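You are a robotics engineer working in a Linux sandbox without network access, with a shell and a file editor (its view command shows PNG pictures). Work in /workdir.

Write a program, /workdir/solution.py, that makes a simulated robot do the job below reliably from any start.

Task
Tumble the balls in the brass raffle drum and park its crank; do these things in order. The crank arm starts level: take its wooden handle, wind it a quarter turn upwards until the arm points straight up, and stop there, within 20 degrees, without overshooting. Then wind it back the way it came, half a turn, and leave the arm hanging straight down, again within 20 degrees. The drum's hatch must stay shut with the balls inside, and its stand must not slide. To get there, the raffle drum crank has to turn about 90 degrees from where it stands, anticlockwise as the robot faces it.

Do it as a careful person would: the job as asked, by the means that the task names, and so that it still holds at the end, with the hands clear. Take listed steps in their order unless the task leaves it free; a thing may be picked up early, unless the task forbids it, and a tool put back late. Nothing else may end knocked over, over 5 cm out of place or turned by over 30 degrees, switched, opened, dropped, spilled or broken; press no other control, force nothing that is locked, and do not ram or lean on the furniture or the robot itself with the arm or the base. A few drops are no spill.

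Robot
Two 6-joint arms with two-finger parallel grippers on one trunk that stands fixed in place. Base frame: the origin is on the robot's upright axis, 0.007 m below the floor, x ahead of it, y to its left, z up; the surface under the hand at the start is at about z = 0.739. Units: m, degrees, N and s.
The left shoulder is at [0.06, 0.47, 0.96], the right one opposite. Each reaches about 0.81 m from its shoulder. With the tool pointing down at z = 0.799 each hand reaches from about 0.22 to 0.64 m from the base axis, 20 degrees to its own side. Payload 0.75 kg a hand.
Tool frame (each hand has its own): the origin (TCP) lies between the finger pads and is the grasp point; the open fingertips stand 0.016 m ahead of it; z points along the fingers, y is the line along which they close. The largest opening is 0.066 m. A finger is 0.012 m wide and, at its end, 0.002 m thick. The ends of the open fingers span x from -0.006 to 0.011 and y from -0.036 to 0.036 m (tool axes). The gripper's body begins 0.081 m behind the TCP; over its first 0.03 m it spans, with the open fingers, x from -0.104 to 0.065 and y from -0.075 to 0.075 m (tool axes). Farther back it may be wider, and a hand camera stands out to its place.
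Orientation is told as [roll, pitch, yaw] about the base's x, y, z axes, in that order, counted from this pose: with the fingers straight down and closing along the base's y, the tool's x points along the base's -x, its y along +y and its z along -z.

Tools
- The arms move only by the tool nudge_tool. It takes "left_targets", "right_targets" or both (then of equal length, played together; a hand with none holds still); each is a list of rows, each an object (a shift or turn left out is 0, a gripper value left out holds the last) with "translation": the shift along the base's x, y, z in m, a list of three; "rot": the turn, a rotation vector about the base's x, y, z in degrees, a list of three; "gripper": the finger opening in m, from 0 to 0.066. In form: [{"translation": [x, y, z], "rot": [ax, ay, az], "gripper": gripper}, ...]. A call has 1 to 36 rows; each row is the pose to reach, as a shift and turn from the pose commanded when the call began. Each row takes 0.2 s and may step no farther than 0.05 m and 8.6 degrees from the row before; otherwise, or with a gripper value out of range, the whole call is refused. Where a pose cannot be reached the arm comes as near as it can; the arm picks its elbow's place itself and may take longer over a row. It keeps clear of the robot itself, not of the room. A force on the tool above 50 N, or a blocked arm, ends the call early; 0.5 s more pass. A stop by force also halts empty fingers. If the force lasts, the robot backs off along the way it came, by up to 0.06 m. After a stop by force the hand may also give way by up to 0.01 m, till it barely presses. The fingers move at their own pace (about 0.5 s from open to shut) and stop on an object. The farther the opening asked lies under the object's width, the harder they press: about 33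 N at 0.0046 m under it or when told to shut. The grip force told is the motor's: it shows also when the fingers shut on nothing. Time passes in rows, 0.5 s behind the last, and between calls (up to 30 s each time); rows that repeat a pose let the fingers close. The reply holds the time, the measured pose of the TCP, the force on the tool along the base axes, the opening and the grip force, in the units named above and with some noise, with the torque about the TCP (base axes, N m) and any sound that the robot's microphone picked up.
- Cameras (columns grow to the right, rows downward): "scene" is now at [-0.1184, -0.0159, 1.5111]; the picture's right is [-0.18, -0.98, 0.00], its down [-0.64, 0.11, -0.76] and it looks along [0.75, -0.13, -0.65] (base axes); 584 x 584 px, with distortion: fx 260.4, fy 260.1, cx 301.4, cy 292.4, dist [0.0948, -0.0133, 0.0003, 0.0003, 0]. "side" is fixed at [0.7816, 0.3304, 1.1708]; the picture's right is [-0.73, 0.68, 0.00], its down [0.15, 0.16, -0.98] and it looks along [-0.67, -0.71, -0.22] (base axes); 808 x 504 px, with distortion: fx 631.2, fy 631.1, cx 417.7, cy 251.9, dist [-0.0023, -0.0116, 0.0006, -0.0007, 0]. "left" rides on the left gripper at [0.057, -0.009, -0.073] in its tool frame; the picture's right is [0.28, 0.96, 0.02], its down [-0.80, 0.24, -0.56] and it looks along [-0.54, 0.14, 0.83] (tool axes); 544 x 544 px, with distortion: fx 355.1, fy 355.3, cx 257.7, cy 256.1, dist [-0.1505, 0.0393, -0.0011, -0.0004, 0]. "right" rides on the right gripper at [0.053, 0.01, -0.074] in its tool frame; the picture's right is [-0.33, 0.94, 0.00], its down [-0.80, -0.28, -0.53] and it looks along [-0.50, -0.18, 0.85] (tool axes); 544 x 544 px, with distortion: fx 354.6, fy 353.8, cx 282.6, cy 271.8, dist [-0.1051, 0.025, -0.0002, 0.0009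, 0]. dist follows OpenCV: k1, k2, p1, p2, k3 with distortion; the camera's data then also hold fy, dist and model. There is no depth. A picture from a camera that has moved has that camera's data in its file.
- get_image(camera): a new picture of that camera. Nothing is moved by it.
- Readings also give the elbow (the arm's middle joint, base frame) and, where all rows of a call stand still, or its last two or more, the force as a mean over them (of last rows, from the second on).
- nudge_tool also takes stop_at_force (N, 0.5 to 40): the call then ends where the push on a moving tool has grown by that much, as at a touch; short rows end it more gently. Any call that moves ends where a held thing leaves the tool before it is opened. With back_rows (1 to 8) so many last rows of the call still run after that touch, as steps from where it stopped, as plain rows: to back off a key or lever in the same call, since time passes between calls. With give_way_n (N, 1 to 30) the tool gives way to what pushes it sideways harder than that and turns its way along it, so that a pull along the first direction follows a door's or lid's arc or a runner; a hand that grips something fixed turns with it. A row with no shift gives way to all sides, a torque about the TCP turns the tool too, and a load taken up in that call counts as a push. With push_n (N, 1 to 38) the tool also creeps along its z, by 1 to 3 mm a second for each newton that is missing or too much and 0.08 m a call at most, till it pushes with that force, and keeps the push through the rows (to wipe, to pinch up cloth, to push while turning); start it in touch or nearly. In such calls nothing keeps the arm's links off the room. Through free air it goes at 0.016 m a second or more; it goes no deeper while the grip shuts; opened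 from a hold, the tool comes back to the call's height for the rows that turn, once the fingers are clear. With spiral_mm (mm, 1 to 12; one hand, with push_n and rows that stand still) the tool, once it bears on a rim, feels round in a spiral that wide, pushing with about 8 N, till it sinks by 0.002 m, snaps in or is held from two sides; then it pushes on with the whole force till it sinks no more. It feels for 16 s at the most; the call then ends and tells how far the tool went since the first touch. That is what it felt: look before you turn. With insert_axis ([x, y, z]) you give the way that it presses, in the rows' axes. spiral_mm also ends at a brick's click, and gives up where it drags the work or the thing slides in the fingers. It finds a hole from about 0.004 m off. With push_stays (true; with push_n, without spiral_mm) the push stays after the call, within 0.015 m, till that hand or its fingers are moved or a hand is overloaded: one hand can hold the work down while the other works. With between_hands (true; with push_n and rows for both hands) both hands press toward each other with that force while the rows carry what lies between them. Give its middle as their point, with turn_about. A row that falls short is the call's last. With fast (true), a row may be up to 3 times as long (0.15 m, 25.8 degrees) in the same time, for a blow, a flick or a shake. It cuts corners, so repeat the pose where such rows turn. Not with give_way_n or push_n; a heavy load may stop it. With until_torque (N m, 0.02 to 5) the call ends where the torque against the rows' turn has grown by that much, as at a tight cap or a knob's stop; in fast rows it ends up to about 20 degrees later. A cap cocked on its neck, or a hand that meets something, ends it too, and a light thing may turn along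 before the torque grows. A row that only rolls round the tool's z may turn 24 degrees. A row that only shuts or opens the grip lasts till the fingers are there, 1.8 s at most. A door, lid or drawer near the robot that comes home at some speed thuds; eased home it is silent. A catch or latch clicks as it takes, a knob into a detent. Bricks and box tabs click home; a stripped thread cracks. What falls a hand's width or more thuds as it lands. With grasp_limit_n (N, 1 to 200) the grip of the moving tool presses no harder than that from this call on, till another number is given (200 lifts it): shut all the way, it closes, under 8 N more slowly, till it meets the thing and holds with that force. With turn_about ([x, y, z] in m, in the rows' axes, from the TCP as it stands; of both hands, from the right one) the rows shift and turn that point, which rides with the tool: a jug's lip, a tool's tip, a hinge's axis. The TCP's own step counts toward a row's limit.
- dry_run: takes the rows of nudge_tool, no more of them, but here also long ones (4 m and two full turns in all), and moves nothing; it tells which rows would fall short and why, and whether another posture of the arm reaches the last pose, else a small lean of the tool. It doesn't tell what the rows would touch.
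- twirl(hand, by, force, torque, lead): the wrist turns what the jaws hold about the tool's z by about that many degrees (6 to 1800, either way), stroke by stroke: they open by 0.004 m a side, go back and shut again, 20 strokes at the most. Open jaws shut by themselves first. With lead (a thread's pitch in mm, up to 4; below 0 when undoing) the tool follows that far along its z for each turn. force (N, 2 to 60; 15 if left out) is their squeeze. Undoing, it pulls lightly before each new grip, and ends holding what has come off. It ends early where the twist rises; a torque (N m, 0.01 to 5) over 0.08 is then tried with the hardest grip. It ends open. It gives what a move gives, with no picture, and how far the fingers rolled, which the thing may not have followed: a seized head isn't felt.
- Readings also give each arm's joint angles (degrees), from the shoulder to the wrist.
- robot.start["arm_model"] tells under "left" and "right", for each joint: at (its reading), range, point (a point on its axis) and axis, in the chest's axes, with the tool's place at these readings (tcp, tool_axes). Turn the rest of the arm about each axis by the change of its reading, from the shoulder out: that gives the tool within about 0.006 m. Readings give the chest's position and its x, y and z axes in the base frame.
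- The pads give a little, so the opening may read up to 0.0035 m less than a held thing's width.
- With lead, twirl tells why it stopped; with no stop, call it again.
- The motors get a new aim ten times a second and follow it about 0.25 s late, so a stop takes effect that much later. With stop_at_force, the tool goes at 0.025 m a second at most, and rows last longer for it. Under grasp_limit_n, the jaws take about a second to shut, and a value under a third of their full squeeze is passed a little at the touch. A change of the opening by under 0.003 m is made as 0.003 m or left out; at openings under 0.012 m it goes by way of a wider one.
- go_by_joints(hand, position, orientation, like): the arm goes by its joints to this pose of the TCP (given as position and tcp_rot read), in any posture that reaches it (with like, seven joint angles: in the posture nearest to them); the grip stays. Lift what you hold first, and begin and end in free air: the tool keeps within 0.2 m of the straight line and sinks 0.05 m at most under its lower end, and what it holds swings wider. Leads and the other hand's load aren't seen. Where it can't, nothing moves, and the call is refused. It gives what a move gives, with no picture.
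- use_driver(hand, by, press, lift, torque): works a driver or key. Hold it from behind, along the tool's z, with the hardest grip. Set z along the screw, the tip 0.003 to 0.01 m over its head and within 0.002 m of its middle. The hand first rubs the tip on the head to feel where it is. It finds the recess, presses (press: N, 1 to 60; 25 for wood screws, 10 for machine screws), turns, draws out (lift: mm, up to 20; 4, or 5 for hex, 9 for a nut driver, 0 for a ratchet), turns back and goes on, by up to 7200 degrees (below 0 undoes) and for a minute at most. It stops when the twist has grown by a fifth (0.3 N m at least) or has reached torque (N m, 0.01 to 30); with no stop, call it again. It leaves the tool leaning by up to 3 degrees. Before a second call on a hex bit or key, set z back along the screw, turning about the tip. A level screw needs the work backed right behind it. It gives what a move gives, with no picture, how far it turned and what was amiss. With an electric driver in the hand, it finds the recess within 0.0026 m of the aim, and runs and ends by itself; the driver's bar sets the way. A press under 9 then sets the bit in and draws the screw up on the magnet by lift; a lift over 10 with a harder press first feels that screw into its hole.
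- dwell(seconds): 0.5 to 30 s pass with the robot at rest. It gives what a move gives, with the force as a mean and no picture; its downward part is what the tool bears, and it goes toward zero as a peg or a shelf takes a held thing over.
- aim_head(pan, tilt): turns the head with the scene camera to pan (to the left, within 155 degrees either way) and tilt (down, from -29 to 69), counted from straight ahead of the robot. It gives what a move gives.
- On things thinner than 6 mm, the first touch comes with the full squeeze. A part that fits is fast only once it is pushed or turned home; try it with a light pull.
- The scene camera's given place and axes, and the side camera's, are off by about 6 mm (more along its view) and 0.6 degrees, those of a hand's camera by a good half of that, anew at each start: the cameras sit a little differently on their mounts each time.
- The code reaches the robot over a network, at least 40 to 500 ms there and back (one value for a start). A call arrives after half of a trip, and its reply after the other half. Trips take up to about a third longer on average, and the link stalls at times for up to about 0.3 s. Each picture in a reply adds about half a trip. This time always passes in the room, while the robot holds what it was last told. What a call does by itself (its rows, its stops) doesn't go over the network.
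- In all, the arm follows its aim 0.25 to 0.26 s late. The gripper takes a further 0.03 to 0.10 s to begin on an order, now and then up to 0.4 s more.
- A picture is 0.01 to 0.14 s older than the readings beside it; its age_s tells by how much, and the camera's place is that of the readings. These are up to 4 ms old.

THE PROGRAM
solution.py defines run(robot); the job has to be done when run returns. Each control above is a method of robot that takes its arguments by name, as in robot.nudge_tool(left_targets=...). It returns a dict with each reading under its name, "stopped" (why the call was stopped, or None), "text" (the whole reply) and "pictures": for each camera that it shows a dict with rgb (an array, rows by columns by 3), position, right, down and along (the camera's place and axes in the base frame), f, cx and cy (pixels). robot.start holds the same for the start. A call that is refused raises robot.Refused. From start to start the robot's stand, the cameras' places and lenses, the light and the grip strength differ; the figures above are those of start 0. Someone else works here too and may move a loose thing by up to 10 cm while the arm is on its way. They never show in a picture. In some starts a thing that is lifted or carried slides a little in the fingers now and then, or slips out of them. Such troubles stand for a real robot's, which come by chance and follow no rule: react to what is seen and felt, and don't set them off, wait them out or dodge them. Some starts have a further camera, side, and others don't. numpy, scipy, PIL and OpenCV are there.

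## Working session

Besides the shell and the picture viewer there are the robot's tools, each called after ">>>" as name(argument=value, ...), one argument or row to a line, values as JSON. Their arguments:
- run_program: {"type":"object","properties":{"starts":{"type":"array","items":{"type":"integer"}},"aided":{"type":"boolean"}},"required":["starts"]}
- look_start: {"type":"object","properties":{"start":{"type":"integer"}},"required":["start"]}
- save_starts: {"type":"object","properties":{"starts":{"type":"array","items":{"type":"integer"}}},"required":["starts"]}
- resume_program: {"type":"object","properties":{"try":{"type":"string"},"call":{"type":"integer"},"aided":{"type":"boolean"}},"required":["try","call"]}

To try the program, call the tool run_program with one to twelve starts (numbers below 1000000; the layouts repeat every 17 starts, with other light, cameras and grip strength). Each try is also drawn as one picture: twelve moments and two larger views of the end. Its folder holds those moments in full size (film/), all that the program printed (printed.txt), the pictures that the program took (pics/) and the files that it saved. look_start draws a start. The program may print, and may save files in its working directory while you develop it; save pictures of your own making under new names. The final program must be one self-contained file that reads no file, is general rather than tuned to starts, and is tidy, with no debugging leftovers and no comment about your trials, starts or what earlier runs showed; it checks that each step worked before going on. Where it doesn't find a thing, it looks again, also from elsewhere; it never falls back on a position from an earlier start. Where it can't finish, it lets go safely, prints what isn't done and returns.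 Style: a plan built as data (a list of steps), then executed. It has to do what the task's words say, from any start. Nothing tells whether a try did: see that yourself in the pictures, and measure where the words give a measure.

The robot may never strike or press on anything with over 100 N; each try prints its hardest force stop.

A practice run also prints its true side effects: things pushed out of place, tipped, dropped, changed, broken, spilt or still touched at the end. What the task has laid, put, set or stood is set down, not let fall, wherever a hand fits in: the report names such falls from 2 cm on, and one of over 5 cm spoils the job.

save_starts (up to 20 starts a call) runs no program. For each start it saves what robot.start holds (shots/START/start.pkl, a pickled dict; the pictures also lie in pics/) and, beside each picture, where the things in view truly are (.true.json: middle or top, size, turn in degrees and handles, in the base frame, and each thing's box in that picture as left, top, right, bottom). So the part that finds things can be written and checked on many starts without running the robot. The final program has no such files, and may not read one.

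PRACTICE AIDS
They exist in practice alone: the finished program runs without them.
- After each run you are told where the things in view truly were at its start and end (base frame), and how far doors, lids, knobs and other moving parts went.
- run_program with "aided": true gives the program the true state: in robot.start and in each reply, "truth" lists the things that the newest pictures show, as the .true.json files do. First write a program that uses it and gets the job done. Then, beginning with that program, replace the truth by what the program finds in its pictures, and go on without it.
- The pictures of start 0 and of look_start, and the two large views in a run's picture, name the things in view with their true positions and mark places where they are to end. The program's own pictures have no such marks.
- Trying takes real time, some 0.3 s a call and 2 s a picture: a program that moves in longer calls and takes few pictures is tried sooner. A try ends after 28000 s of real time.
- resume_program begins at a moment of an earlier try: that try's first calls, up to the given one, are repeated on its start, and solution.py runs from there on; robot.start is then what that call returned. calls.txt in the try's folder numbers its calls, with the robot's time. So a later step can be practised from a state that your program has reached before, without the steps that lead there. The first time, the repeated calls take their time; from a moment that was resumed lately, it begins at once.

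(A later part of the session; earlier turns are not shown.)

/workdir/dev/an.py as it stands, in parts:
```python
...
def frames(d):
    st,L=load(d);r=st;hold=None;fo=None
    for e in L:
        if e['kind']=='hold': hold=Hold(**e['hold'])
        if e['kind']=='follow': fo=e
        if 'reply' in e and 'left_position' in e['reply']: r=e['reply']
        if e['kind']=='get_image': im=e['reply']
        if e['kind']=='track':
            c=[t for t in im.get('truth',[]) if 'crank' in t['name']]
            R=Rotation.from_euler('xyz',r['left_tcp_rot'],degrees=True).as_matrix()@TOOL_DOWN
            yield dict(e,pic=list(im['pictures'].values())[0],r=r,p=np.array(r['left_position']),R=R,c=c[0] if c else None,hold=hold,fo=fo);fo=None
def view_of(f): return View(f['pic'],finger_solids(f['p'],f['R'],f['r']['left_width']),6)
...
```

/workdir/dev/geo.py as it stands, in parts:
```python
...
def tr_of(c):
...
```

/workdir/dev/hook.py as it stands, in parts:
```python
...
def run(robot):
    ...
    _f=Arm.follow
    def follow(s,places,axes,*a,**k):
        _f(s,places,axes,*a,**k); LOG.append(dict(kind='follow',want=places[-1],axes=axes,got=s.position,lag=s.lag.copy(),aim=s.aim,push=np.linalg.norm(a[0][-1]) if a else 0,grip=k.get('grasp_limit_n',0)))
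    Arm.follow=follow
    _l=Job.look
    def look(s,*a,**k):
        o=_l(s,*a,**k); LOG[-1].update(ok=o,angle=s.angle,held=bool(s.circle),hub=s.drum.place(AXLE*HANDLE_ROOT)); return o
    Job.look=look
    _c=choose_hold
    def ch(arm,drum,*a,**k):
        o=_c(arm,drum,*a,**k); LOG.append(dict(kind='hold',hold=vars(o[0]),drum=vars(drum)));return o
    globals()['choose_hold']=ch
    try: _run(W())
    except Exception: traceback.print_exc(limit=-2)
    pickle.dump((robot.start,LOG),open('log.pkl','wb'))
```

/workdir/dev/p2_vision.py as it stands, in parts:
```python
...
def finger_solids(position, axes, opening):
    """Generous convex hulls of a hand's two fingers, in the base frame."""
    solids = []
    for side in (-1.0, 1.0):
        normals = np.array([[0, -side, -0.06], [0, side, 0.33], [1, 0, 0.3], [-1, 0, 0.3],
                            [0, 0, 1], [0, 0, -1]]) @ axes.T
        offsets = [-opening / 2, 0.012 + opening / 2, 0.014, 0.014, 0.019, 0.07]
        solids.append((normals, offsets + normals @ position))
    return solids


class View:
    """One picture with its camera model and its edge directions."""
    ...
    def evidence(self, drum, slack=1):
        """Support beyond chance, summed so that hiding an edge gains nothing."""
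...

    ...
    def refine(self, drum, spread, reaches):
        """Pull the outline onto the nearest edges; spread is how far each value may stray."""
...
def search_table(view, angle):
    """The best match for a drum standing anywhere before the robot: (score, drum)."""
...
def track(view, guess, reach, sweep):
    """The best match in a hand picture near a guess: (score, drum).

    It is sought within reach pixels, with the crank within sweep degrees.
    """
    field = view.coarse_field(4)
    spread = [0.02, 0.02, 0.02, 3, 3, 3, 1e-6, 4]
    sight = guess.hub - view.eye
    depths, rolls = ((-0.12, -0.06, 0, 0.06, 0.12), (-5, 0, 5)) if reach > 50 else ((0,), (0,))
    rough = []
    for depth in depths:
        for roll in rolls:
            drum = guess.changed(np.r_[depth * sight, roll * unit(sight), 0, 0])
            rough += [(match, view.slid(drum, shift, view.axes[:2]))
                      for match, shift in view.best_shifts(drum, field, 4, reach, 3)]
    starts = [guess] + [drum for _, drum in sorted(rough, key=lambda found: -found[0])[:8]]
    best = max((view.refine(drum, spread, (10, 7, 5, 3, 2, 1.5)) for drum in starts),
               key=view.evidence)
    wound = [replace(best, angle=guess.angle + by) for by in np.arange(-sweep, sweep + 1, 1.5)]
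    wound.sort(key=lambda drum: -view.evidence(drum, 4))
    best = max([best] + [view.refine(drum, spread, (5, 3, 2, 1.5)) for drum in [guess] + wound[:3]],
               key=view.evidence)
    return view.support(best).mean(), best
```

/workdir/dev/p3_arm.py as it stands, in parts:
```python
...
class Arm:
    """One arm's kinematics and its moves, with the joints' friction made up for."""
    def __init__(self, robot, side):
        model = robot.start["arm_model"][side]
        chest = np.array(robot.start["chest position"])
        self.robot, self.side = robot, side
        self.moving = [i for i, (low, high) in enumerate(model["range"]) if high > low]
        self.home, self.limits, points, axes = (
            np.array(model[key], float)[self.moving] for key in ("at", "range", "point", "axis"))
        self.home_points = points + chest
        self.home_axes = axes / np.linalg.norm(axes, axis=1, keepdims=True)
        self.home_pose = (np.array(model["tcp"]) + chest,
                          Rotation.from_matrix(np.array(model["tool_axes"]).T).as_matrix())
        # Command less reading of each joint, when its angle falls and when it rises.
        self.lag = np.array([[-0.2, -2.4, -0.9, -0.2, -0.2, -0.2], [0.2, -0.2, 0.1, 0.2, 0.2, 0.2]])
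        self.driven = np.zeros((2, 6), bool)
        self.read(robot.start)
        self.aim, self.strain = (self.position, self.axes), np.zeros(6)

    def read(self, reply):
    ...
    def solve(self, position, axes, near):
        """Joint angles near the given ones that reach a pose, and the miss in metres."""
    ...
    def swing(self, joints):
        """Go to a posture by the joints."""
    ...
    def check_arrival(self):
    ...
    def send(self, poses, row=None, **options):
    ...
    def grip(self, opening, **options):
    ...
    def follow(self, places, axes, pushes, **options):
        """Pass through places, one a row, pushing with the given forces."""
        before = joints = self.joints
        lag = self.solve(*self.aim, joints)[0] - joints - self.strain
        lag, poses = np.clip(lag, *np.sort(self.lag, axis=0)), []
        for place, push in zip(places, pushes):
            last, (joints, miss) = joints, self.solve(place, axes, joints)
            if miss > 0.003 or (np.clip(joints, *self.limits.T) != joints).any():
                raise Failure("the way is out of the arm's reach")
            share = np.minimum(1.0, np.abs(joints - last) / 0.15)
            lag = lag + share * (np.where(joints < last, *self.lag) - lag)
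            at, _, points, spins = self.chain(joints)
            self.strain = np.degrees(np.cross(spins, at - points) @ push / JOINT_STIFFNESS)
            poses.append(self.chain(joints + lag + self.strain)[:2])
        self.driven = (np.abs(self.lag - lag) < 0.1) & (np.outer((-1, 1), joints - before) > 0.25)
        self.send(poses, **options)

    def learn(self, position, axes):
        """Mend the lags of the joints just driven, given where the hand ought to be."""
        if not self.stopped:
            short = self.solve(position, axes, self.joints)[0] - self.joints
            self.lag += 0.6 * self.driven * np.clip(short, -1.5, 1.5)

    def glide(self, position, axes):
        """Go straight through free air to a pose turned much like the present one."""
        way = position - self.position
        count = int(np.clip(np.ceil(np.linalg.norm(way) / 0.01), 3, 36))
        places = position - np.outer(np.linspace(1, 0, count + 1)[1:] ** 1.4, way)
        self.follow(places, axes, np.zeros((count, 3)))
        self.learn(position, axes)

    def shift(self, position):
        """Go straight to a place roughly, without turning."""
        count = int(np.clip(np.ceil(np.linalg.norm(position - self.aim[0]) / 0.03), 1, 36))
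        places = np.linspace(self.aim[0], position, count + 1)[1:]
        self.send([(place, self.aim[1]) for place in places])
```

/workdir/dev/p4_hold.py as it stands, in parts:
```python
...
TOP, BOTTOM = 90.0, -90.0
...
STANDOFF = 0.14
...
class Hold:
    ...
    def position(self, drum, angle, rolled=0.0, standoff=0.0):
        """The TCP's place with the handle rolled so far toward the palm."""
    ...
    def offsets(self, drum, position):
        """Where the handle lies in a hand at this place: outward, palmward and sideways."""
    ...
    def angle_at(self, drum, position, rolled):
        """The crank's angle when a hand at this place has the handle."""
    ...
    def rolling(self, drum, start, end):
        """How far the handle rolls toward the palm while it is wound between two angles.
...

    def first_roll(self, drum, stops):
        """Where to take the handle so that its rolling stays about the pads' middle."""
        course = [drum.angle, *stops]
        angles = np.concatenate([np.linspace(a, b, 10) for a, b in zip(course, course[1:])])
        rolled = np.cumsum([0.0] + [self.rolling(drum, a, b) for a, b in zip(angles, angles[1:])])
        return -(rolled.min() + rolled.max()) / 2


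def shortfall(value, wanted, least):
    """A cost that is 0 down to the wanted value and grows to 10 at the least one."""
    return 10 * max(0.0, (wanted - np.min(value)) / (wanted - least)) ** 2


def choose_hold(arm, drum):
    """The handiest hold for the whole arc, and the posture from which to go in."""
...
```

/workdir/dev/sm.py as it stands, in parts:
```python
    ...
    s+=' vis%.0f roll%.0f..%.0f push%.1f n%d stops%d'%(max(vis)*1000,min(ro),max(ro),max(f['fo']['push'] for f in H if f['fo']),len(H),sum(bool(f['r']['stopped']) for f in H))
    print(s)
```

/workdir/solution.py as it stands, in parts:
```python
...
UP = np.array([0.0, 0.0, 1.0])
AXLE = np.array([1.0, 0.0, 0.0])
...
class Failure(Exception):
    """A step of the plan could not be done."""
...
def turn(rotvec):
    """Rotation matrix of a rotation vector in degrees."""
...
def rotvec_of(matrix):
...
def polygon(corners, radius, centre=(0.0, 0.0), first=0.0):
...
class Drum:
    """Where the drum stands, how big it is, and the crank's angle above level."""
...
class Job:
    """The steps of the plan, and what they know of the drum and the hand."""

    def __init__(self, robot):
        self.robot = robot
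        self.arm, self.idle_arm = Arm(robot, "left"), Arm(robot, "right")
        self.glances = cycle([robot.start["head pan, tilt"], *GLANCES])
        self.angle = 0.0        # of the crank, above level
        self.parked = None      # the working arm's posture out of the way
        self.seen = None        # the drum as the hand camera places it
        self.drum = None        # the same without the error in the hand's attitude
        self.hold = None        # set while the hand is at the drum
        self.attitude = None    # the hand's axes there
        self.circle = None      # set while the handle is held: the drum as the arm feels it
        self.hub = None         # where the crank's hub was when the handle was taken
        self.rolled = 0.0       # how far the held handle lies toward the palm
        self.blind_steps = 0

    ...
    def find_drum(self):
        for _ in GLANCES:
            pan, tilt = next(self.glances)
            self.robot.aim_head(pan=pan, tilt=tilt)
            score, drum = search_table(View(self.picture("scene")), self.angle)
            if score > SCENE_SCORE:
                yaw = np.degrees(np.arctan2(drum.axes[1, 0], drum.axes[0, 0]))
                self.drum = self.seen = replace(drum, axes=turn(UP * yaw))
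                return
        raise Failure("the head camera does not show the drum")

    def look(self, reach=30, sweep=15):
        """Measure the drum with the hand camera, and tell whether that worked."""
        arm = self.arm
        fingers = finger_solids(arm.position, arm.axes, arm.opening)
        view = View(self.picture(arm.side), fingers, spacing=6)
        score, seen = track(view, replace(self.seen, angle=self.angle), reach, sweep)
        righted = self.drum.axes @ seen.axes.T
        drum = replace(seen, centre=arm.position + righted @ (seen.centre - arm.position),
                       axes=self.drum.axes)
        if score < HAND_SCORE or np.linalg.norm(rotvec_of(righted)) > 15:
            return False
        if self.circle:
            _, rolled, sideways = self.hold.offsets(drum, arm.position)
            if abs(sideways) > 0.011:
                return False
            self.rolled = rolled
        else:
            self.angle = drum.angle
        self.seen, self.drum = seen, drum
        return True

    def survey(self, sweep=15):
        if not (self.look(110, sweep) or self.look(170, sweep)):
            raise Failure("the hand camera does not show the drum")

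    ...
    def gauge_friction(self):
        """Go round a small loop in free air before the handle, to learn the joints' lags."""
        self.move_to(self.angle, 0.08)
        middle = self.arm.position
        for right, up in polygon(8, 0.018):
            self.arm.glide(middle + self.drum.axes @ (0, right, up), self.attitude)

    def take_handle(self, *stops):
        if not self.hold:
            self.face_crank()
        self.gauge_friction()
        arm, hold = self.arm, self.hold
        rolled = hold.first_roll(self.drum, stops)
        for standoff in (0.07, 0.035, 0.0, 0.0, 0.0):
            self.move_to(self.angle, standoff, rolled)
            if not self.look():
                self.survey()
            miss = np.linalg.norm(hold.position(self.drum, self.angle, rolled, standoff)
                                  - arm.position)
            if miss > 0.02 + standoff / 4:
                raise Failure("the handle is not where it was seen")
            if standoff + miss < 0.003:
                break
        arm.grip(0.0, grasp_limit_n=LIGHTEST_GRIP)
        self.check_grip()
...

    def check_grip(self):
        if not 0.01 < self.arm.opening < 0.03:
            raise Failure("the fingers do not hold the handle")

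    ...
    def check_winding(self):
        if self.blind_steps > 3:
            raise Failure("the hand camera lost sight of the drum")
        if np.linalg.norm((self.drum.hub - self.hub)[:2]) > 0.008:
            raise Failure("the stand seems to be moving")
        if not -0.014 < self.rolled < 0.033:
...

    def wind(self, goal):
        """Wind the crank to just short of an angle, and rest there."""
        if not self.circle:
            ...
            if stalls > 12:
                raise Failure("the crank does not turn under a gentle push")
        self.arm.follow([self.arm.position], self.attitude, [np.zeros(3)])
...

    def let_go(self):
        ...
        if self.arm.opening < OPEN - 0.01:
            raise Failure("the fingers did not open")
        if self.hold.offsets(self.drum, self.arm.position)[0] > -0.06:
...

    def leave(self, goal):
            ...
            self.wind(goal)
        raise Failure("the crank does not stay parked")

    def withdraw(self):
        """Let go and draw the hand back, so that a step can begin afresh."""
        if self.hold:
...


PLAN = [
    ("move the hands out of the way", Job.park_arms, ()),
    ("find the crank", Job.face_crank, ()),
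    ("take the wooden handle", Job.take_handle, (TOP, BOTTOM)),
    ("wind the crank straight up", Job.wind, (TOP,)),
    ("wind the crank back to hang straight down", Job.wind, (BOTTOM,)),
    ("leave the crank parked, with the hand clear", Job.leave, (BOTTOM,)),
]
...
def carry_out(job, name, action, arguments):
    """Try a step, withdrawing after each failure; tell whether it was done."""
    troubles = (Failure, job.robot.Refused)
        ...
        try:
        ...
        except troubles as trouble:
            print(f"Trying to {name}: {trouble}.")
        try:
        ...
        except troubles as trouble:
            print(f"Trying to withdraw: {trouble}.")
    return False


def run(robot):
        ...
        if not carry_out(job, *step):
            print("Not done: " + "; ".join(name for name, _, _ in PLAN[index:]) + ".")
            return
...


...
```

View /workdir/pics/m.png

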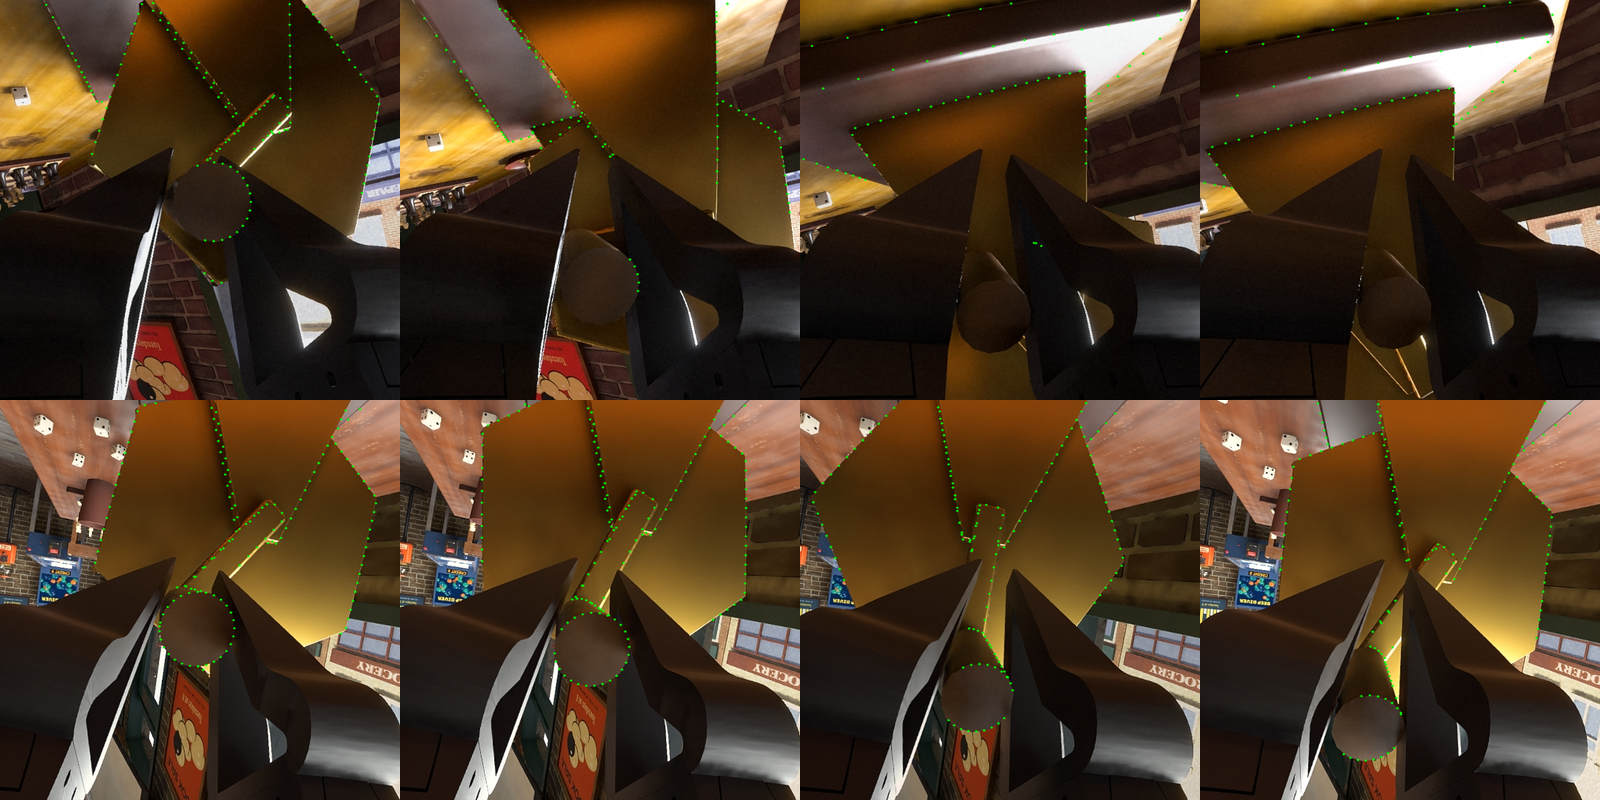

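```bash
cd /workdir/dev; export OMP_NUM_THREADS=1
python - <<'E'
s=open('p2_vision.py').read()
s=s.replace("[0, -side, -0.06]","[0, -side, -0.1]").replace("offsets = [-opening / 2,","offsets = [-0.003 - opening / 2,").replace("Generous convex hulls","Convex hulls")
s=s.replace('''    best = max([best] + [view.refine(drum, spread, (5, 3, 2, 1.5)) for drum in [guess] + wound[:3]],
               key=view.evidence)
''','''    rivals = [view.refine(drum, spread, (5, 3, 2, 1.5)) for drum in [guess] + wound[:3]]
    best = max([best] + rivals,
               key=lambda drum: view.evidence(drum) - 3 * abs(drum.angle - guess.angle) / sweep)
''')
open('p2_vision.py','w').write(s)
s=open('p4_hold.py').read()
a=s.index("\n    def first_roll");b=s.index("\n\ndef shortfall")
s=s[:a]+s[b:]
open('p4_hold.py','w').write(s)
s=open('p3_arm.py').read()
s=s.replace('''        self.driven = np.zeros((2, 6), bool)
''','')
a=s.index("        self.driven = (");b=s.index("    def shift")
s=s[:a]+'''        self.send(poses, **options)
        return (np.abs(self.lag - lag) < 0.1) & (np.outer((-1, 1), joints - before) > 0.25)

    def glide(self, position, axes):
        """Go straight through free air, and mend the lags by where the arm comes to rest."""
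        way = position - self.position
        count = int(np.clip(np.ceil(np.linalg.norm(way) / 0.01), 3, 36))
        places = position - np.outer(np.linspace(1, 0, count + 1)[1:] ** 1.4, way)
        driven = self.follow(places, axes, np.zeros((count, 3)))
        if not self.stopped:
            short = self.solve(position, axes, self.joints)[0] - self.joints
            self.lag += 0.6 * driven * np.clip(short, -1.5, 1.5)

'''+s[b:]
s=s.replace('''        """Pass through places, one a row, pushing with the given forces."""
''','''        """Pass through places, one a row, pushing with the given forces.

        Returns which of the lags were in use at the end.
        """
''')
s=s.replace('''        for place, push in zip(places, pushes):
            last, (joints, miss) = joints, self.solve(place, axes, joints)
''','''        unturned = np.linspace(rotvec_of(self.axes @ axes.T), 0, len(places) + 1)[1:]
        for place, rest, push in zip(places, unturned, pushes):
            last, (joints, miss) = joints, self.solve(place, turn(rest) @ axes, joints)
''')
open('p3_arm.py','w').write(s)
E
cat > p5_job.py <<'E'
# ---------------------------------------------------------------- the job

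OPEN = 0.066
LIGHTEST_GRIP = 3.0
STEP = 8.0
HARDEST_EFFORT = np.array([2.0, 4.0, 9.0])      # N along the axle, the crank arm and the arc
SCENE_SCORE, HAND_SCORE = 0.45, 0.45
GLANCES = [(0, 40), (25, 40), (-25, 40), (10, 55)]


class Job:
    """The steps of the plan, and what they know of the drum and the hand."""

    def __init__(self, robot):
        self.robot = robot
        self.arm, self.idle_arm = Arm(robot, "left"), Arm(robot, "right")
        self.glances = cycle([robot.start["head pan, tilt"], *GLANCES])
        self.angle = 0.0        # of the crank, above level
        self.parked = None      # the working arm's posture out of the way
        self.seen = None        # the drum as the hand camera places it
        self.drum = None        # the same without the error in the hand's attitude
        self.hold = None        # set while the hand is at the drum
        self.attitude = None    # the hand's axes there
        self.taken = None       # set while the handle is held: the drum as seen on taking it
        self.offset = None      # the hand's place then, less where the camera would have it
        self.rolled = 0.0       # how far the held handle lies toward the palm
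        self.blind_steps = 0

    # Looking

    def picture(self, camera):
        return self.robot.get_image(camera=camera)["pictures"][camera]

    def find_drum(self):
        for _ in GLANCES:
            pan, tilt = next(self.glances)
            self.robot.aim_head(pan=pan, tilt=tilt)
            score, drum = search_table(View(self.picture("scene")), self.angle)
            if score > SCENE_SCORE:
                yaw = np.degrees(np.arctan2(drum.axes[1, 0], drum.axes[0, 0]))
                self.drum = self.seen = replace(drum, axes=turn(UP * yaw))
                return
        raise Failure("the head camera does not show the drum")

    def look(self, reach=30, sweep=15):
        """Measure the drum with the hand camera, and tell whether that worked."""
        arm = self.arm
        fingers = finger_solids(arm.position, arm.axes, arm.opening)
        view = View(self.picture(arm.side), fingers, spacing=6)
        score, seen = track(view, replace(self.seen, angle=self.angle), reach, sweep)
        righted = self.drum.axes @ seen.axes.T
        drum = replace(seen, centre=arm.position + righted @ (seen.centre - arm.position),
                       axes=self.drum.axes)
        _, rolled, sideways = self.hold.offsets(drum, arm.position)
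        if (score < HAND_SCORE or np.linalg.norm(rotvec_of(righted)) > 15
                or self.taken and abs(sideways) > 0.011):
            return False
        self.seen, self.drum, self.angle, self.rolled = seen, drum, drum.angle, rolled
        return True

    def survey(self, sweep=15):
        if not (self.look(110, sweep) or self.look(170, sweep)):
            raise Failure("the hand camera does not show the drum")

    # Going in

    def park_arms(self):
        for arm in (self.idle_arm, self.arm):
            arm.shift(np.r_[0.28, arm.home_points[1][1], max(1.18, arm.position[2])])
            arm.check_arrival()
        self.parked = self.arm.joints

    def face_crank(self):
        self.find_drum()
        hold, posture = choose_hold(self.arm, self.drum)
        self.arm.swing(posture)
        self.hold = hold
        self.survey(sweep=45)

    def move_to(self, angle, standoff):
        self.attitude = self.hold.axes(self.seen)
        self.arm.glide(self.hold.position(self.drum, angle, 0, standoff), self.attitude)

    def gauge_friction(self):
        """Go round a small loop in free air before the handle, to learn the joints' lags."""
        middle = self.arm.position
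        for right, up in polygon(8, 0.018):
            self.arm.glide(middle + self.drum.axes @ (0, right, up), self.attitude)

    def close_in(self, standoff):
        """Go so near to the handle, look again, and return by how much the hand is off."""
        self.move_to(self.angle, standoff)
        if not self.look():
            self.survey()
        wanted = self.hold.position(self.drum, self.angle, 0, standoff)
        miss = np.linalg.norm(wanted - self.arm.position)
        if miss > 0.02 + standoff / 4:
            raise Failure("the handle is not where it was seen")
        return miss

    def grasp(self):
        for _ in range(3):
            if self.close_in(0.0) < 0.003:
                break
        self.arm.grip(0.0, grasp_limit_n=LIGHTEST_GRIP)
        self.check_grip()
        if not self.look():
            self.survey()
        self.taken, self.blind_steps = self.drum, 0
        self.offset = self.arm.position - self.hold.position(self.drum, self.angle, self.rolled)

    def check_grip(self):
        if not 0.01 < self.arm.opening < 0.03:
            raise Failure("the fingers do not hold the handle")

    def take_handle(self):
        if not self.hold:
            self.face_crank()
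        self.close_in(0.08)
        self.gauge_friction()
        self.close_in(0.07)
        self.close_in(0.035)
        self.grasp()

    # Winding

    def circle(self):
        """The drum to wind about: midway between the arm's account and the camera's."""
        shift = self.offset + (self.drum.hub - self.taken.hub) / 2
        return replace(self.taken, centre=self.taken.centre + shift)

    def wind_step(self, step, effort):
        """Lead the handle round by step degrees; return the hand's miss in the crank's axes."""
        arm, hold, circle = self.arm, self.hold, self.circle()
        shares = np.arange(1, 4) / 3
        angles = self.angle + step * shares
        along_pads = np.sin(np.radians(angles[1] - hold.bearing)) ** 2
        rolls = [self.rolled + hold.rolling(circle, self.angle, angle) for angle in angles]
        eased = rolls - shares * (1 - along_pads) * np.clip(0.25 * self.rolled, -0.0015, 0.0015)
        arm.follow([hold.position(circle, angle, rolled) for angle, rolled in zip(angles, eased)],
                   self.attitude, [circle.axes @ turn(AXLE * angle) @ effort for angle in angles],
                   grasp_limit_n=LIGHTEST_GRIP + along_pads * (1.5 + 0.4 * abs(effort[2])))
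        self.check_grip()

        self.angle, self.rolled = hold.angle_at(circle, arm.position, rolls[-1]), rolls[-1]
        self.blind_steps = 0 if self.look() else self.blind_steps + 1
        self.angle = hold.angle_at(self.circle(), arm.position, self.rolled)
        if self.blind_steps > 3:
            raise Failure("the hand camera lost sight of the drum")
        if np.linalg.norm((self.drum.hub - self.taken.hub)[:2]) > 0.008:
            raise Failure("the stand seems to be moving")

        allowed = np.median([eased[-1], self.rolled, rolls[-1]])
        miss = hold.position(circle, angles[-1], allowed) - arm.position
        return miss @ circle.axes @ turn(AXLE * (angles[-1] + self.angle) / 2)

    def relax(self):
        self.arm.follow([self.arm.position], self.arm.axes, [np.zeros(3)])

    def wind(self, goal):
        """Wind the crank to just short of an angle, and rest there."""
        if not self.taken:
            self.take_handle()
        way = np.sign(goal - self.angle)
        effort, stalls = np.array([0.0, 0.0, 1.5 * way]), 0
        while (rest := way * (goal - self.angle)) > 4:
            if not -0.011 < self.rolled < 0.018 and rest > 10:
                self.relax()
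                self.open_fingers()
                self.grasp()
                effort[:2] = 0.0
            start = self.angle
            miss = self.wind_step(way * min(rest - 2, STEP), effort) - (0, 0, 0.0015 * way)
            gain = (150, 300, 0 if self.arm.stopped else 200)
            effort = np.clip(effort * (0.85, 0.85, 1) + np.clip(gain * miss, -1.5, 1.5),
                             -HARDEST_EFFORT, HARDEST_EFFORT)
            stalls += way * (self.angle - start) < 1
            if stalls > 12:
                raise Failure("the crank does not turn under a gentle push")
        self.relax()
        self.arm.read(self.robot.dwell(seconds=1.5))

    # Coming out

    def open_fingers(self):
        self.taken = None
        self.arm.grip(OPEN, grasp_limit_n=200)
        if self.arm.opening < OPEN - 0.01:
            raise Failure("the fingers did not open")

    def let_go(self):
        self.open_fingers()
        handle = self.hold.position(self.drum, self.angle)
        if np.linalg.norm(handle - self.arm.position) < STANDOFF / 2:
            self.move_to(self.angle, STANDOFF / 2)
        self.move_to(0.0, STANDOFF)

    def leave(self, goal):
        """Let go, see from a distance how the crank stands, and mend that if need be."""
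        if not self.hold:
            self.face_crank()
        for _ in range(3):
            self.let_go()
            self.survey(sweep=45)
            if abs(self.angle - goal) < 13:
                return
            self.wind(goal)
        raise Failure("the crank does not stay parked")

    def withdraw(self):
        """Let go and draw the hand back, so that a step can begin afresh."""
        if self.hold:
            self.let_go()
            self.hold = None
        if self.parked is not None:
            self.arm.swing(self.parked)


PLAN = [
    ("move the hands out of the way", Job.park_arms, ()),
    ("find the crank", Job.face_crank, ()),
    ("take the wooden handle", Job.take_handle, ()),
    ("wind the crank straight up", Job.wind, (TOP,)),
    ("wind the crank back to hang straight down", Job.wind, (BOTTOM,)),
    ("leave the crank parked, with the hand clear", Job.leave, (BOTTOM,)),
]
ATTEMPTS = 4


def carry_out(job, name, action, arguments):
    """Try a step, withdrawing after each failure; tell whether it was done."""
    troubles = (Failure, job.robot.Refused)
    for _ in range(ATTEMPTS):
        try:
            action(job, *arguments)
            return True
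        except troubles as trouble:
            print(f"Trying to {name}: {trouble}.")
        try:
            job.withdraw()
        except troubles as trouble:
            print(f"Trying to withdraw: {trouble}.")
    return False


def run(robot):
    job = Job(robot)
    for index, step in enumerate(PLAN):
        if not carry_out(job, *step):
            print("Not done: " + "; ".join(name for name, _, _ in PLAN[index:]) + ".")
            return
    print(f"Done: the crank hangs {abs(job.angle - BOTTOM):.0f} degrees from straight down.")
E
sed -i 's/held=bool(s.circle)/held=bool(s.taken)/; s/_f(s,places,axes,\*a,\*\*k); LOG.append(\(.*\))$/o=_f(s,places,axes,*a,**k); LOG.append(\1); return o/' hook.py
python - <<'E'
s=open('/workdir/dev/hook.py').read()
s=s.replace("    _c=choose_hold","""    _w=Job.wind_step
    def ws(s,step,effort):
        o=_w(s,step,effort); LOG[-1].update(angle=s.angle,effort=effort.copy(),cmiss=o); return o
    Job.wind_step=ws
    _c=choose_hold""")
open('/workdir/dev/hook.py','w').write(s)
s=open('/workdir/dev/sm.py').read()
s=s.replace("    print(s)","    print(s,'grasps',sum(e['kind']=='nudge_tool' and e['args'].get('left_targets',[{}])[0].get('gripper')==0 for e in L))")
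open('/workdir/dev/sm.py','w').write(s)
E
cat > tb.py <<'E'
from an import *
F=list(frames(sys.argv[1]));sl=slice(*[int(x) for x in sys.argv[2:]]) if sys.argv[2:] else slice(None);print(F[0]['hold'])
I=lambda v,k=1000:','.join(str(int(round(x*k))) for x in v)
p0=tr_of(F[0]['c'])[0] if F[0]['c'] else 0
for i,f in list(enumerate(F))[sl]:
    d=Drum(**f['fit']);s='%d sc%.2f%s a%.0f f%.0f'%(i,f['score'],'' if f['ok'] else '!',d.angle,f['angle'])
    if f['c']: s+=' T%.0f sl%s'%((f['c']['now']+90)%360-180,I((tr_of(f['c'])[0]-p0)[:2]))
    s+=' udn%s w%.0f'%(I(f['hold'].offsets(d,f['p'])),f['r']['left_width']*1000)
    if 'effort' in f: s+=' E%s m%s'%(I(f['effort'],1),I(f['cmiss']))
    print(s,'S' if f['r']['stopped'] else '')
E
grep -n "_f(s" hook.py | cut -c1-60; cat p?_*.py hook.py > ../solution.py
```

```text
26:        o=_f(s,places,axes,*a,**k); LOG.append(dict(kind=
```

>>> run_program(
  starts=[12,15,3,14,13,5],
  aided=true,
)

```text
start 12: the program ran to its end; ended at 112 s after 114 calls; force stops 0; side effects: none; picture: runs/011_start12/film.png
truly, at the start (base frame, m): raffle drum crank middle [0.613, -0.175, 0.958], turned to 89.8 degrees (shut 0.0, open 360.0); dice cup middle [0.384, -0.635, 0.831], turned 85.0 degrees; die middle [0.472, -0.537, 0.791], turned 114.0 degrees; die middle [0.398, -0.423, 0.791], turned 124.0 degrees
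truly, at the end (base frame, m): raffle drum crank middle [0.625, -0.173, 0.946], turned to 2.9 degrees (shut 0.0, open 360.0); raffle ball middle [0.65, -0.081, 0.889], turned 48.0 degrees; raffle ball middle [0.655, -0.12, 0.889], turned -177.0 degrees; raffle ball middle [0.635, -0.154, 0.89], turned 40.0 degrees; raffle drum hatch middle [0.633, -0.18, 1.051], turned to -0.0 degrees (shut 0.0, open 115.0); raffle ball middle [0.662, -0.181, 0.889], turned -171.0 degrees; raffle ball middle [0.636, -0.21, 0.89], turned 176.0 degrees; raffle drum middle [0.627, -0.181, 0.875], turned 97.0 degrees; raffle ball middle [0.669, -0.232, 0.889], turned 35.0 degrees; dice cup middle [0.384, -0.635, 0.831], turned 85.0 degrees; die middle [0.398, -0.423, 0.791], turned 124.0 degrees; die middle [0.369, -0.373, 0.791], turned 139.0 degrees; raffle ball middle [0.635, -0.271, 0.891], turned -136.0 degrees; raffle ball middle [0.674, -0.271, 0.889], turned -40.0 degrees; die middle [0.465, -0.397, 0.791], turned 164.0 degrees; die middle [0.472, -0.537, 0.791], turned 114.0 degrees
truly, parts that move: raffle drum crank turns from 0 (shut) to 360 (open) degrees: 89.8 at the start, 2.9 to 177 on the way, 2.9 at the end; raffle drum hatch turns from 0 (shut) to 115 (open) degrees: 0 at the start, 0 to 0.2 on the way, -0 at the end
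Done: the crank hangs 3 degrees from straight down.

start 15: the program ran to its end; ended at 170 s after 144 calls; force stops 0; side effects: none; picture: runs/011_start15/film.png
truly, at the start (base frame, m): raffle drum crank middle [0.669, -0.06, 0.909], turned to 89.8 degrees (shut 0.0, open 360.0); die middle [0.489, -0.151, 0.753], turned -177.0 degrees; die middle [0.491, -0.262, 0.753], turned 148.0 degrees; die middle [0.563, -0.203, 0.753], turned -159.0 degrees
truly, at the end (base frame, m): raffle drum crank middle [0.678, -0.056, 0.898], turned to 3.2 degrees (shut 0.0, open 360.0); raffle ball middle [0.677, 0.034, 0.843], turned 0.0 degrees; raffle ball middle [0.69, 0.003, 0.843], turned -35.0 degrees; raffle drum hatch middle [0.687, -0.06, 0.996], turned to -0.0 degrees (shut 0.0, open 115.0); raffle ball middle [0.703, -0.029, 0.843], turned 86.0 degrees; raffle ball middle [0.725, -0.039, 0.867], turned 120.0 degrees; raffle ball middle [0.717, -0.062, 0.843], turned -131.0 degrees; raffle drum middle [0.681, -0.062, 0.832], turned 113.0 degrees; raffle ball middle [0.738, -0.076, 0.865], turned 166.0 degrees; raffle ball middle [0.733, -0.101, 0.843], turned -87.0 degrees; die middle [0.489, -0.151, 0.753], turned -177.0 degrees; raffle ball middle [0.747, -0.133, 0.843], turned 64.0 degrees; die middle [0.563, -0.203, 0.753], turned -159.0 degrees
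truly, parts that move: raffle drum crank turns from 0 (shut) to 360 (open) degrees: 89.8 at the start, 3.2 to 180.8 on the way, 3.2 at the end; raffle drum hatch turns from 0 (shut) to 115 (open) degrees: 0 at the start, 0 to 0.2 on the way, -0 at the end
Done: the crank hangs 4 degrees from straight down.

start 3: the program ran to its end; ended at 156 s after 142 calls; force stops 0; side effects: none; picture: runs/011_start3/film.png
truly, at the start (base frame, m): raffle drum crank middle [0.558, -0.174, 0.869], turned to 89.8 degrees (shut 0.0, open 360.0); raffle ball middle [0.547, -0.102, 0.815], turned 133.0 degrees; raffle ball middle [0.525, -0.122, 0.798], turned 133.0 degrees; raffle drum hatch middle [0.633, -0.114, 0.868], turned to 0.0 degrees (shut 0.0, open 115.0); raffle ball middle [0.574, -0.138, 0.812], turned 133.0 degrees; raffle ball middle [0.55, -0.16, 0.802], turned 133.0 degrees; die middle [0.403, -0.316, 0.718], turned -165.0 degrees; raffle ball middle [0.586, -0.188, 0.798], turned 133.0 degrees; die middle [0.405, -0.367, 0.718], turned 108.0 degrees; raffle ball middle [0.607, -0.168, 0.814], turned 133.0 degrees; raffle ball middle [0.617, -0.221, 0.798], turned 133.0 degrees; raffle ball middle [0.638, -0.201, 0.814], turned 133.0 degrees; die middle [0.499, -0.367, 0.718], turned -156.0 degrees; die middle [0.372, -0.461, 0.718], turned 52.0 degrees; raffle drum middle [0.571, -0.171, 0.794], turned 133.0 degrees; die middle [0.46, -0.466, 0.718], turned 145.0 degrees
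truly, at the end (base frame, m): raffle drum crank middle [0.566, -0.167, 0.858], turned to 4.3 degrees (shut 0.0, open 360.0); raffle ball middle [0.534, -0.086, 0.805], turned 33.0 degrees; raffle drum hatch middle [0.576, -0.166, 0.952], turned to -0.0 degrees (shut 0.0, open 115.0); raffle ball middle [0.605, -0.14, 0.827], turned 165.0 degrees; raffle ball middle [0.607, -0.165, 0.805], turned -107.0 degrees; raffle drum middle [0.571, -0.171, 0.794], turned 133.0 degrees; die middle [0.403, -0.316, 0.718], turned -165.0 degrees; raffle ball middle [0.63, -0.19, 0.805], turned 55.0 degrees; raffle ball middle [0.667, -0.201, 0.832], turned -124.0 degrees; raffle ball middle [0.652, -0.214, 0.805], turned 158.0 degrees; die middle [0.405, -0.367, 0.718], turned 108.0 degrees; die middle [0.499, -0.367, 0.718], turned -156.0 degrees
truly, parts that move: raffle drum crank turns from 0 (shut) to 360 (open) degrees: 89.8 at the start, 4.2 to 177.8 on the way, 4.3 at the end; raffle drum hatch turns from 0 (shut) to 115 (open) degrees: 0 at the start, 0 to 0.2 on the way, -0 at the end
Done: the crank hangs 5 degrees from straight down.

start 14: the program ran to its end; ended at 117 s after 110 calls; force stops 0; side effects: none; picture: runs/011_start14/film.png
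truly, at the start (base frame, m): raffle drum crank middle [0.537, 0.341, 0.874], turned to 89.9 degrees (shut 0.0, open 360.0); raffle ball middle [0.509, 0.397, 0.802], turned 126.0 degrees; raffle ball middle [0.559, 0.377, 0.818], turned 126.0 degrees; raffle ball middle [0.536, 0.36, 0.802], turned 126.0 degrees; raffle drum hatch middle [0.618, 0.392, 0.873], turned to 0.0 degrees (shut 0.0, open 115.0); raffle ball middle [0.586, 0.341, 0.818], turned 126.0 degrees; raffle ball middle [0.563, 0.324, 0.802], turned 126.0 degrees; raffle ball middle [0.613, 0.304, 0.818], turned 126.0 degrees; raffle ball middle [0.59, 0.287, 0.802], turned 126.0 degrees; raffle drum middle [0.55, 0.342, 0.798], turned 126.0 degrees
truly, at the end (base frame, m): raffle drum crank middle [0.544, 0.347, 0.863], turned to 3.6 degrees (shut 0.0, open 360.0); raffle ball middle [0.521, 0.432, 0.809], turned 128.0 degrees; raffle ball middle [0.555, 0.418, 0.837], turned 146.0 degrees; raffle ball middle [0.541, 0.405, 0.809], turned 45.0 degrees; raffle ball middle [0.561, 0.379, 0.809], turned 76.0 degrees; raffle drum hatch middle [0.554, 0.346, 0.958], turned to -0.0 degrees (shut 0.0, open 115.0); raffle ball middle [0.585, 0.369, 0.83], turned -77.0 degrees; raffle ball middle [0.587, 0.344, 0.809], turned 178.0 degrees; raffle drum middle [0.549, 0.342, 0.798], turned 127.0 degrees; raffle ball middle [0.607, 0.317, 0.809], turned 39.0 degrees; raffle ball middle [0.627, 0.29, 0.809], turned 156.0 degrees
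truly, parts that move: raffle drum crank turns from 0 (shut) to 360 (open) degrees: 89.9 at the start, 3.6 to 177.3 on the way, 3.6 at the end; raffle drum hatch turns from 0 (shut) to 115 (open) degrees: 0 at the start, 0 to 0.2 on the way, -0 at the end
Done: the crank hangs 4 degrees from straight down.

start 13: the program ran to its end; ended at 143 s after 110 calls; force stops 0; side effects: none; picture: runs/011_start13/film.png
truly, at the start (base frame, m): raffle drum crank middle [0.656, 0.419, 0.978], turned to 89.7 degrees (shut 0.0, open 360.0)
truly, at the end (base frame, m): raffle drum crank middle [0.668, 0.417, 0.966], turned to 2.0 degrees (shut 0.0, open 360.0); raffle ball middle [0.718, 0.499, 0.91], turned 53.0 degrees; raffle ball middle [0.74, 0.494, 0.945], turned -163.0 degrees; raffle ball middle [0.712, 0.457, 0.91], turned -113.0 degrees; raffle drum hatch middle [0.672, 0.409, 1.072], turned to -0.0 degrees (shut 0.0, open 115.0); raffle ball middle [0.705, 0.416, 0.91], turned -169.0 degrees; raffle drum middle [0.667, 0.41, 0.894], turned 81.0 degrees; raffle ball middle [0.714, 0.381, 0.932], turned -7.0 degrees; raffle ball middle [0.695, 0.351, 0.91], turned 109.0 degrees; raffle ball middle [0.71, 0.328, 0.941], turned -121.0 degrees; raffle ball middle [0.688, 0.31, 0.91], turned -139.0 degrees
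truly, parts that move: raffle drum crank turns from 0 (shut) to 360 (open) degrees: 89.7 at the start, 2 to 177 on the way, 2 at the end; raffle drum hatch turns from 0 (shut) to 115 (open) degrees: -0 at the start, -0 to 0.2 on the way, -0 at the end
Done: the crank hangs 3 degrees from straight down.

start 5: the program ran to its end; ended at 121 s after 112 calls; force stops 0; side effects: none; picture: runs/011_start5/film.png
truly, at the start (base frame, m): raffle drum crank middle [0.705, 0.218, 0.985], turned to 89.7 degrees (shut 0.0, open 360.0)
truly, at the end (base frame, m): raffle drum crank middle [0.714, 0.227, 0.973], turned to 4.1 degrees (shut 0.0, open 360.0); raffle ball middle [0.702, 0.3, 0.915], turned -145.0 degrees; raffle ball middle [0.728, 0.266, 0.915], turned -20.0 degrees; raffle drum hatch middle [0.726, 0.226, 1.081], turned to -0.0 degrees (shut 0.0, open 115.0); raffle ball middle [0.757, 0.262, 0.945], turned 50.0 degrees; raffle ball middle [0.754, 0.233, 0.915], turned 113.0 degrees; raffle drum middle [0.719, 0.221, 0.9], turned 128.0 degrees; raffle ball middle [0.78, 0.199, 0.915], turned -168.0 degrees; raffle ball middle [0.824, 0.181, 0.95], turned 86.0 degrees; raffle ball middle [0.806, 0.165, 0.915], turned 82.0 degrees
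truly, parts that move: raffle drum crank turns from 0 (shut) to 360 (open) degrees: 89.7 at the start, 4.1 to 176.9 on the way, 4.1 at the end; raffle drum hatch turns from 0 (shut) to 115 (open) degrees: 0 at the start, 0 to 0.2 on the way, -0 at the end
Done: the crank hangs 4 degrees from straight down.
```

```bash
cd /workdir/dev; export OMP_NUM_THREADS=1; python sm.py ../runs/011*
```

```text
011_start12 b5/55 scene[0.64] sc0.57 bad0 slide max1 end1 yaw0.0 top87 end-87 verr1.4 ferr1.6 vis2 roll-2..7 push3.8 n41 stops0 grasps 1
011_start13 b5/60 scene[0.71] sc0.65 bad0 slide max1 end1 yaw0.0 top86 end-88 verr1.1 ferr1.4 vis2 roll-2..12 push3.1 n39 stops0 grasps 1
011_start14 b105/40 scene[0.6] sc0.65 bad0 slide max2 end1 yaw0.5 top87 end-86 verr0.9 ferr1.4 vis3 roll0..19 push2.4 n36 stops0 grasps 2
011_start15 b85/35 scene[0.64] sc0.66 bad0 slide max1 end1 yaw0.5 top91 end-87 verr0.8 ferr2.4 vis7 roll2..28 push3.6 n44 stops8 grasps 4
011_start3 b65/40 scene[0.66] sc0.64 bad0 slide max0 end0 yaw0.0 top87 end-86 verr1.3 ferr1.3 vis2 roll1..22 push2.4 n46 stops5 grasps 4
011_start5 b75/35 scene[0.69] sc0.60 bad0 slide max4 end1 yaw0.8 top87 end-86 verr0.9 ferr2.6 vis6 roll-1..22 push4.5 n40 stops2 grasps 1
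```

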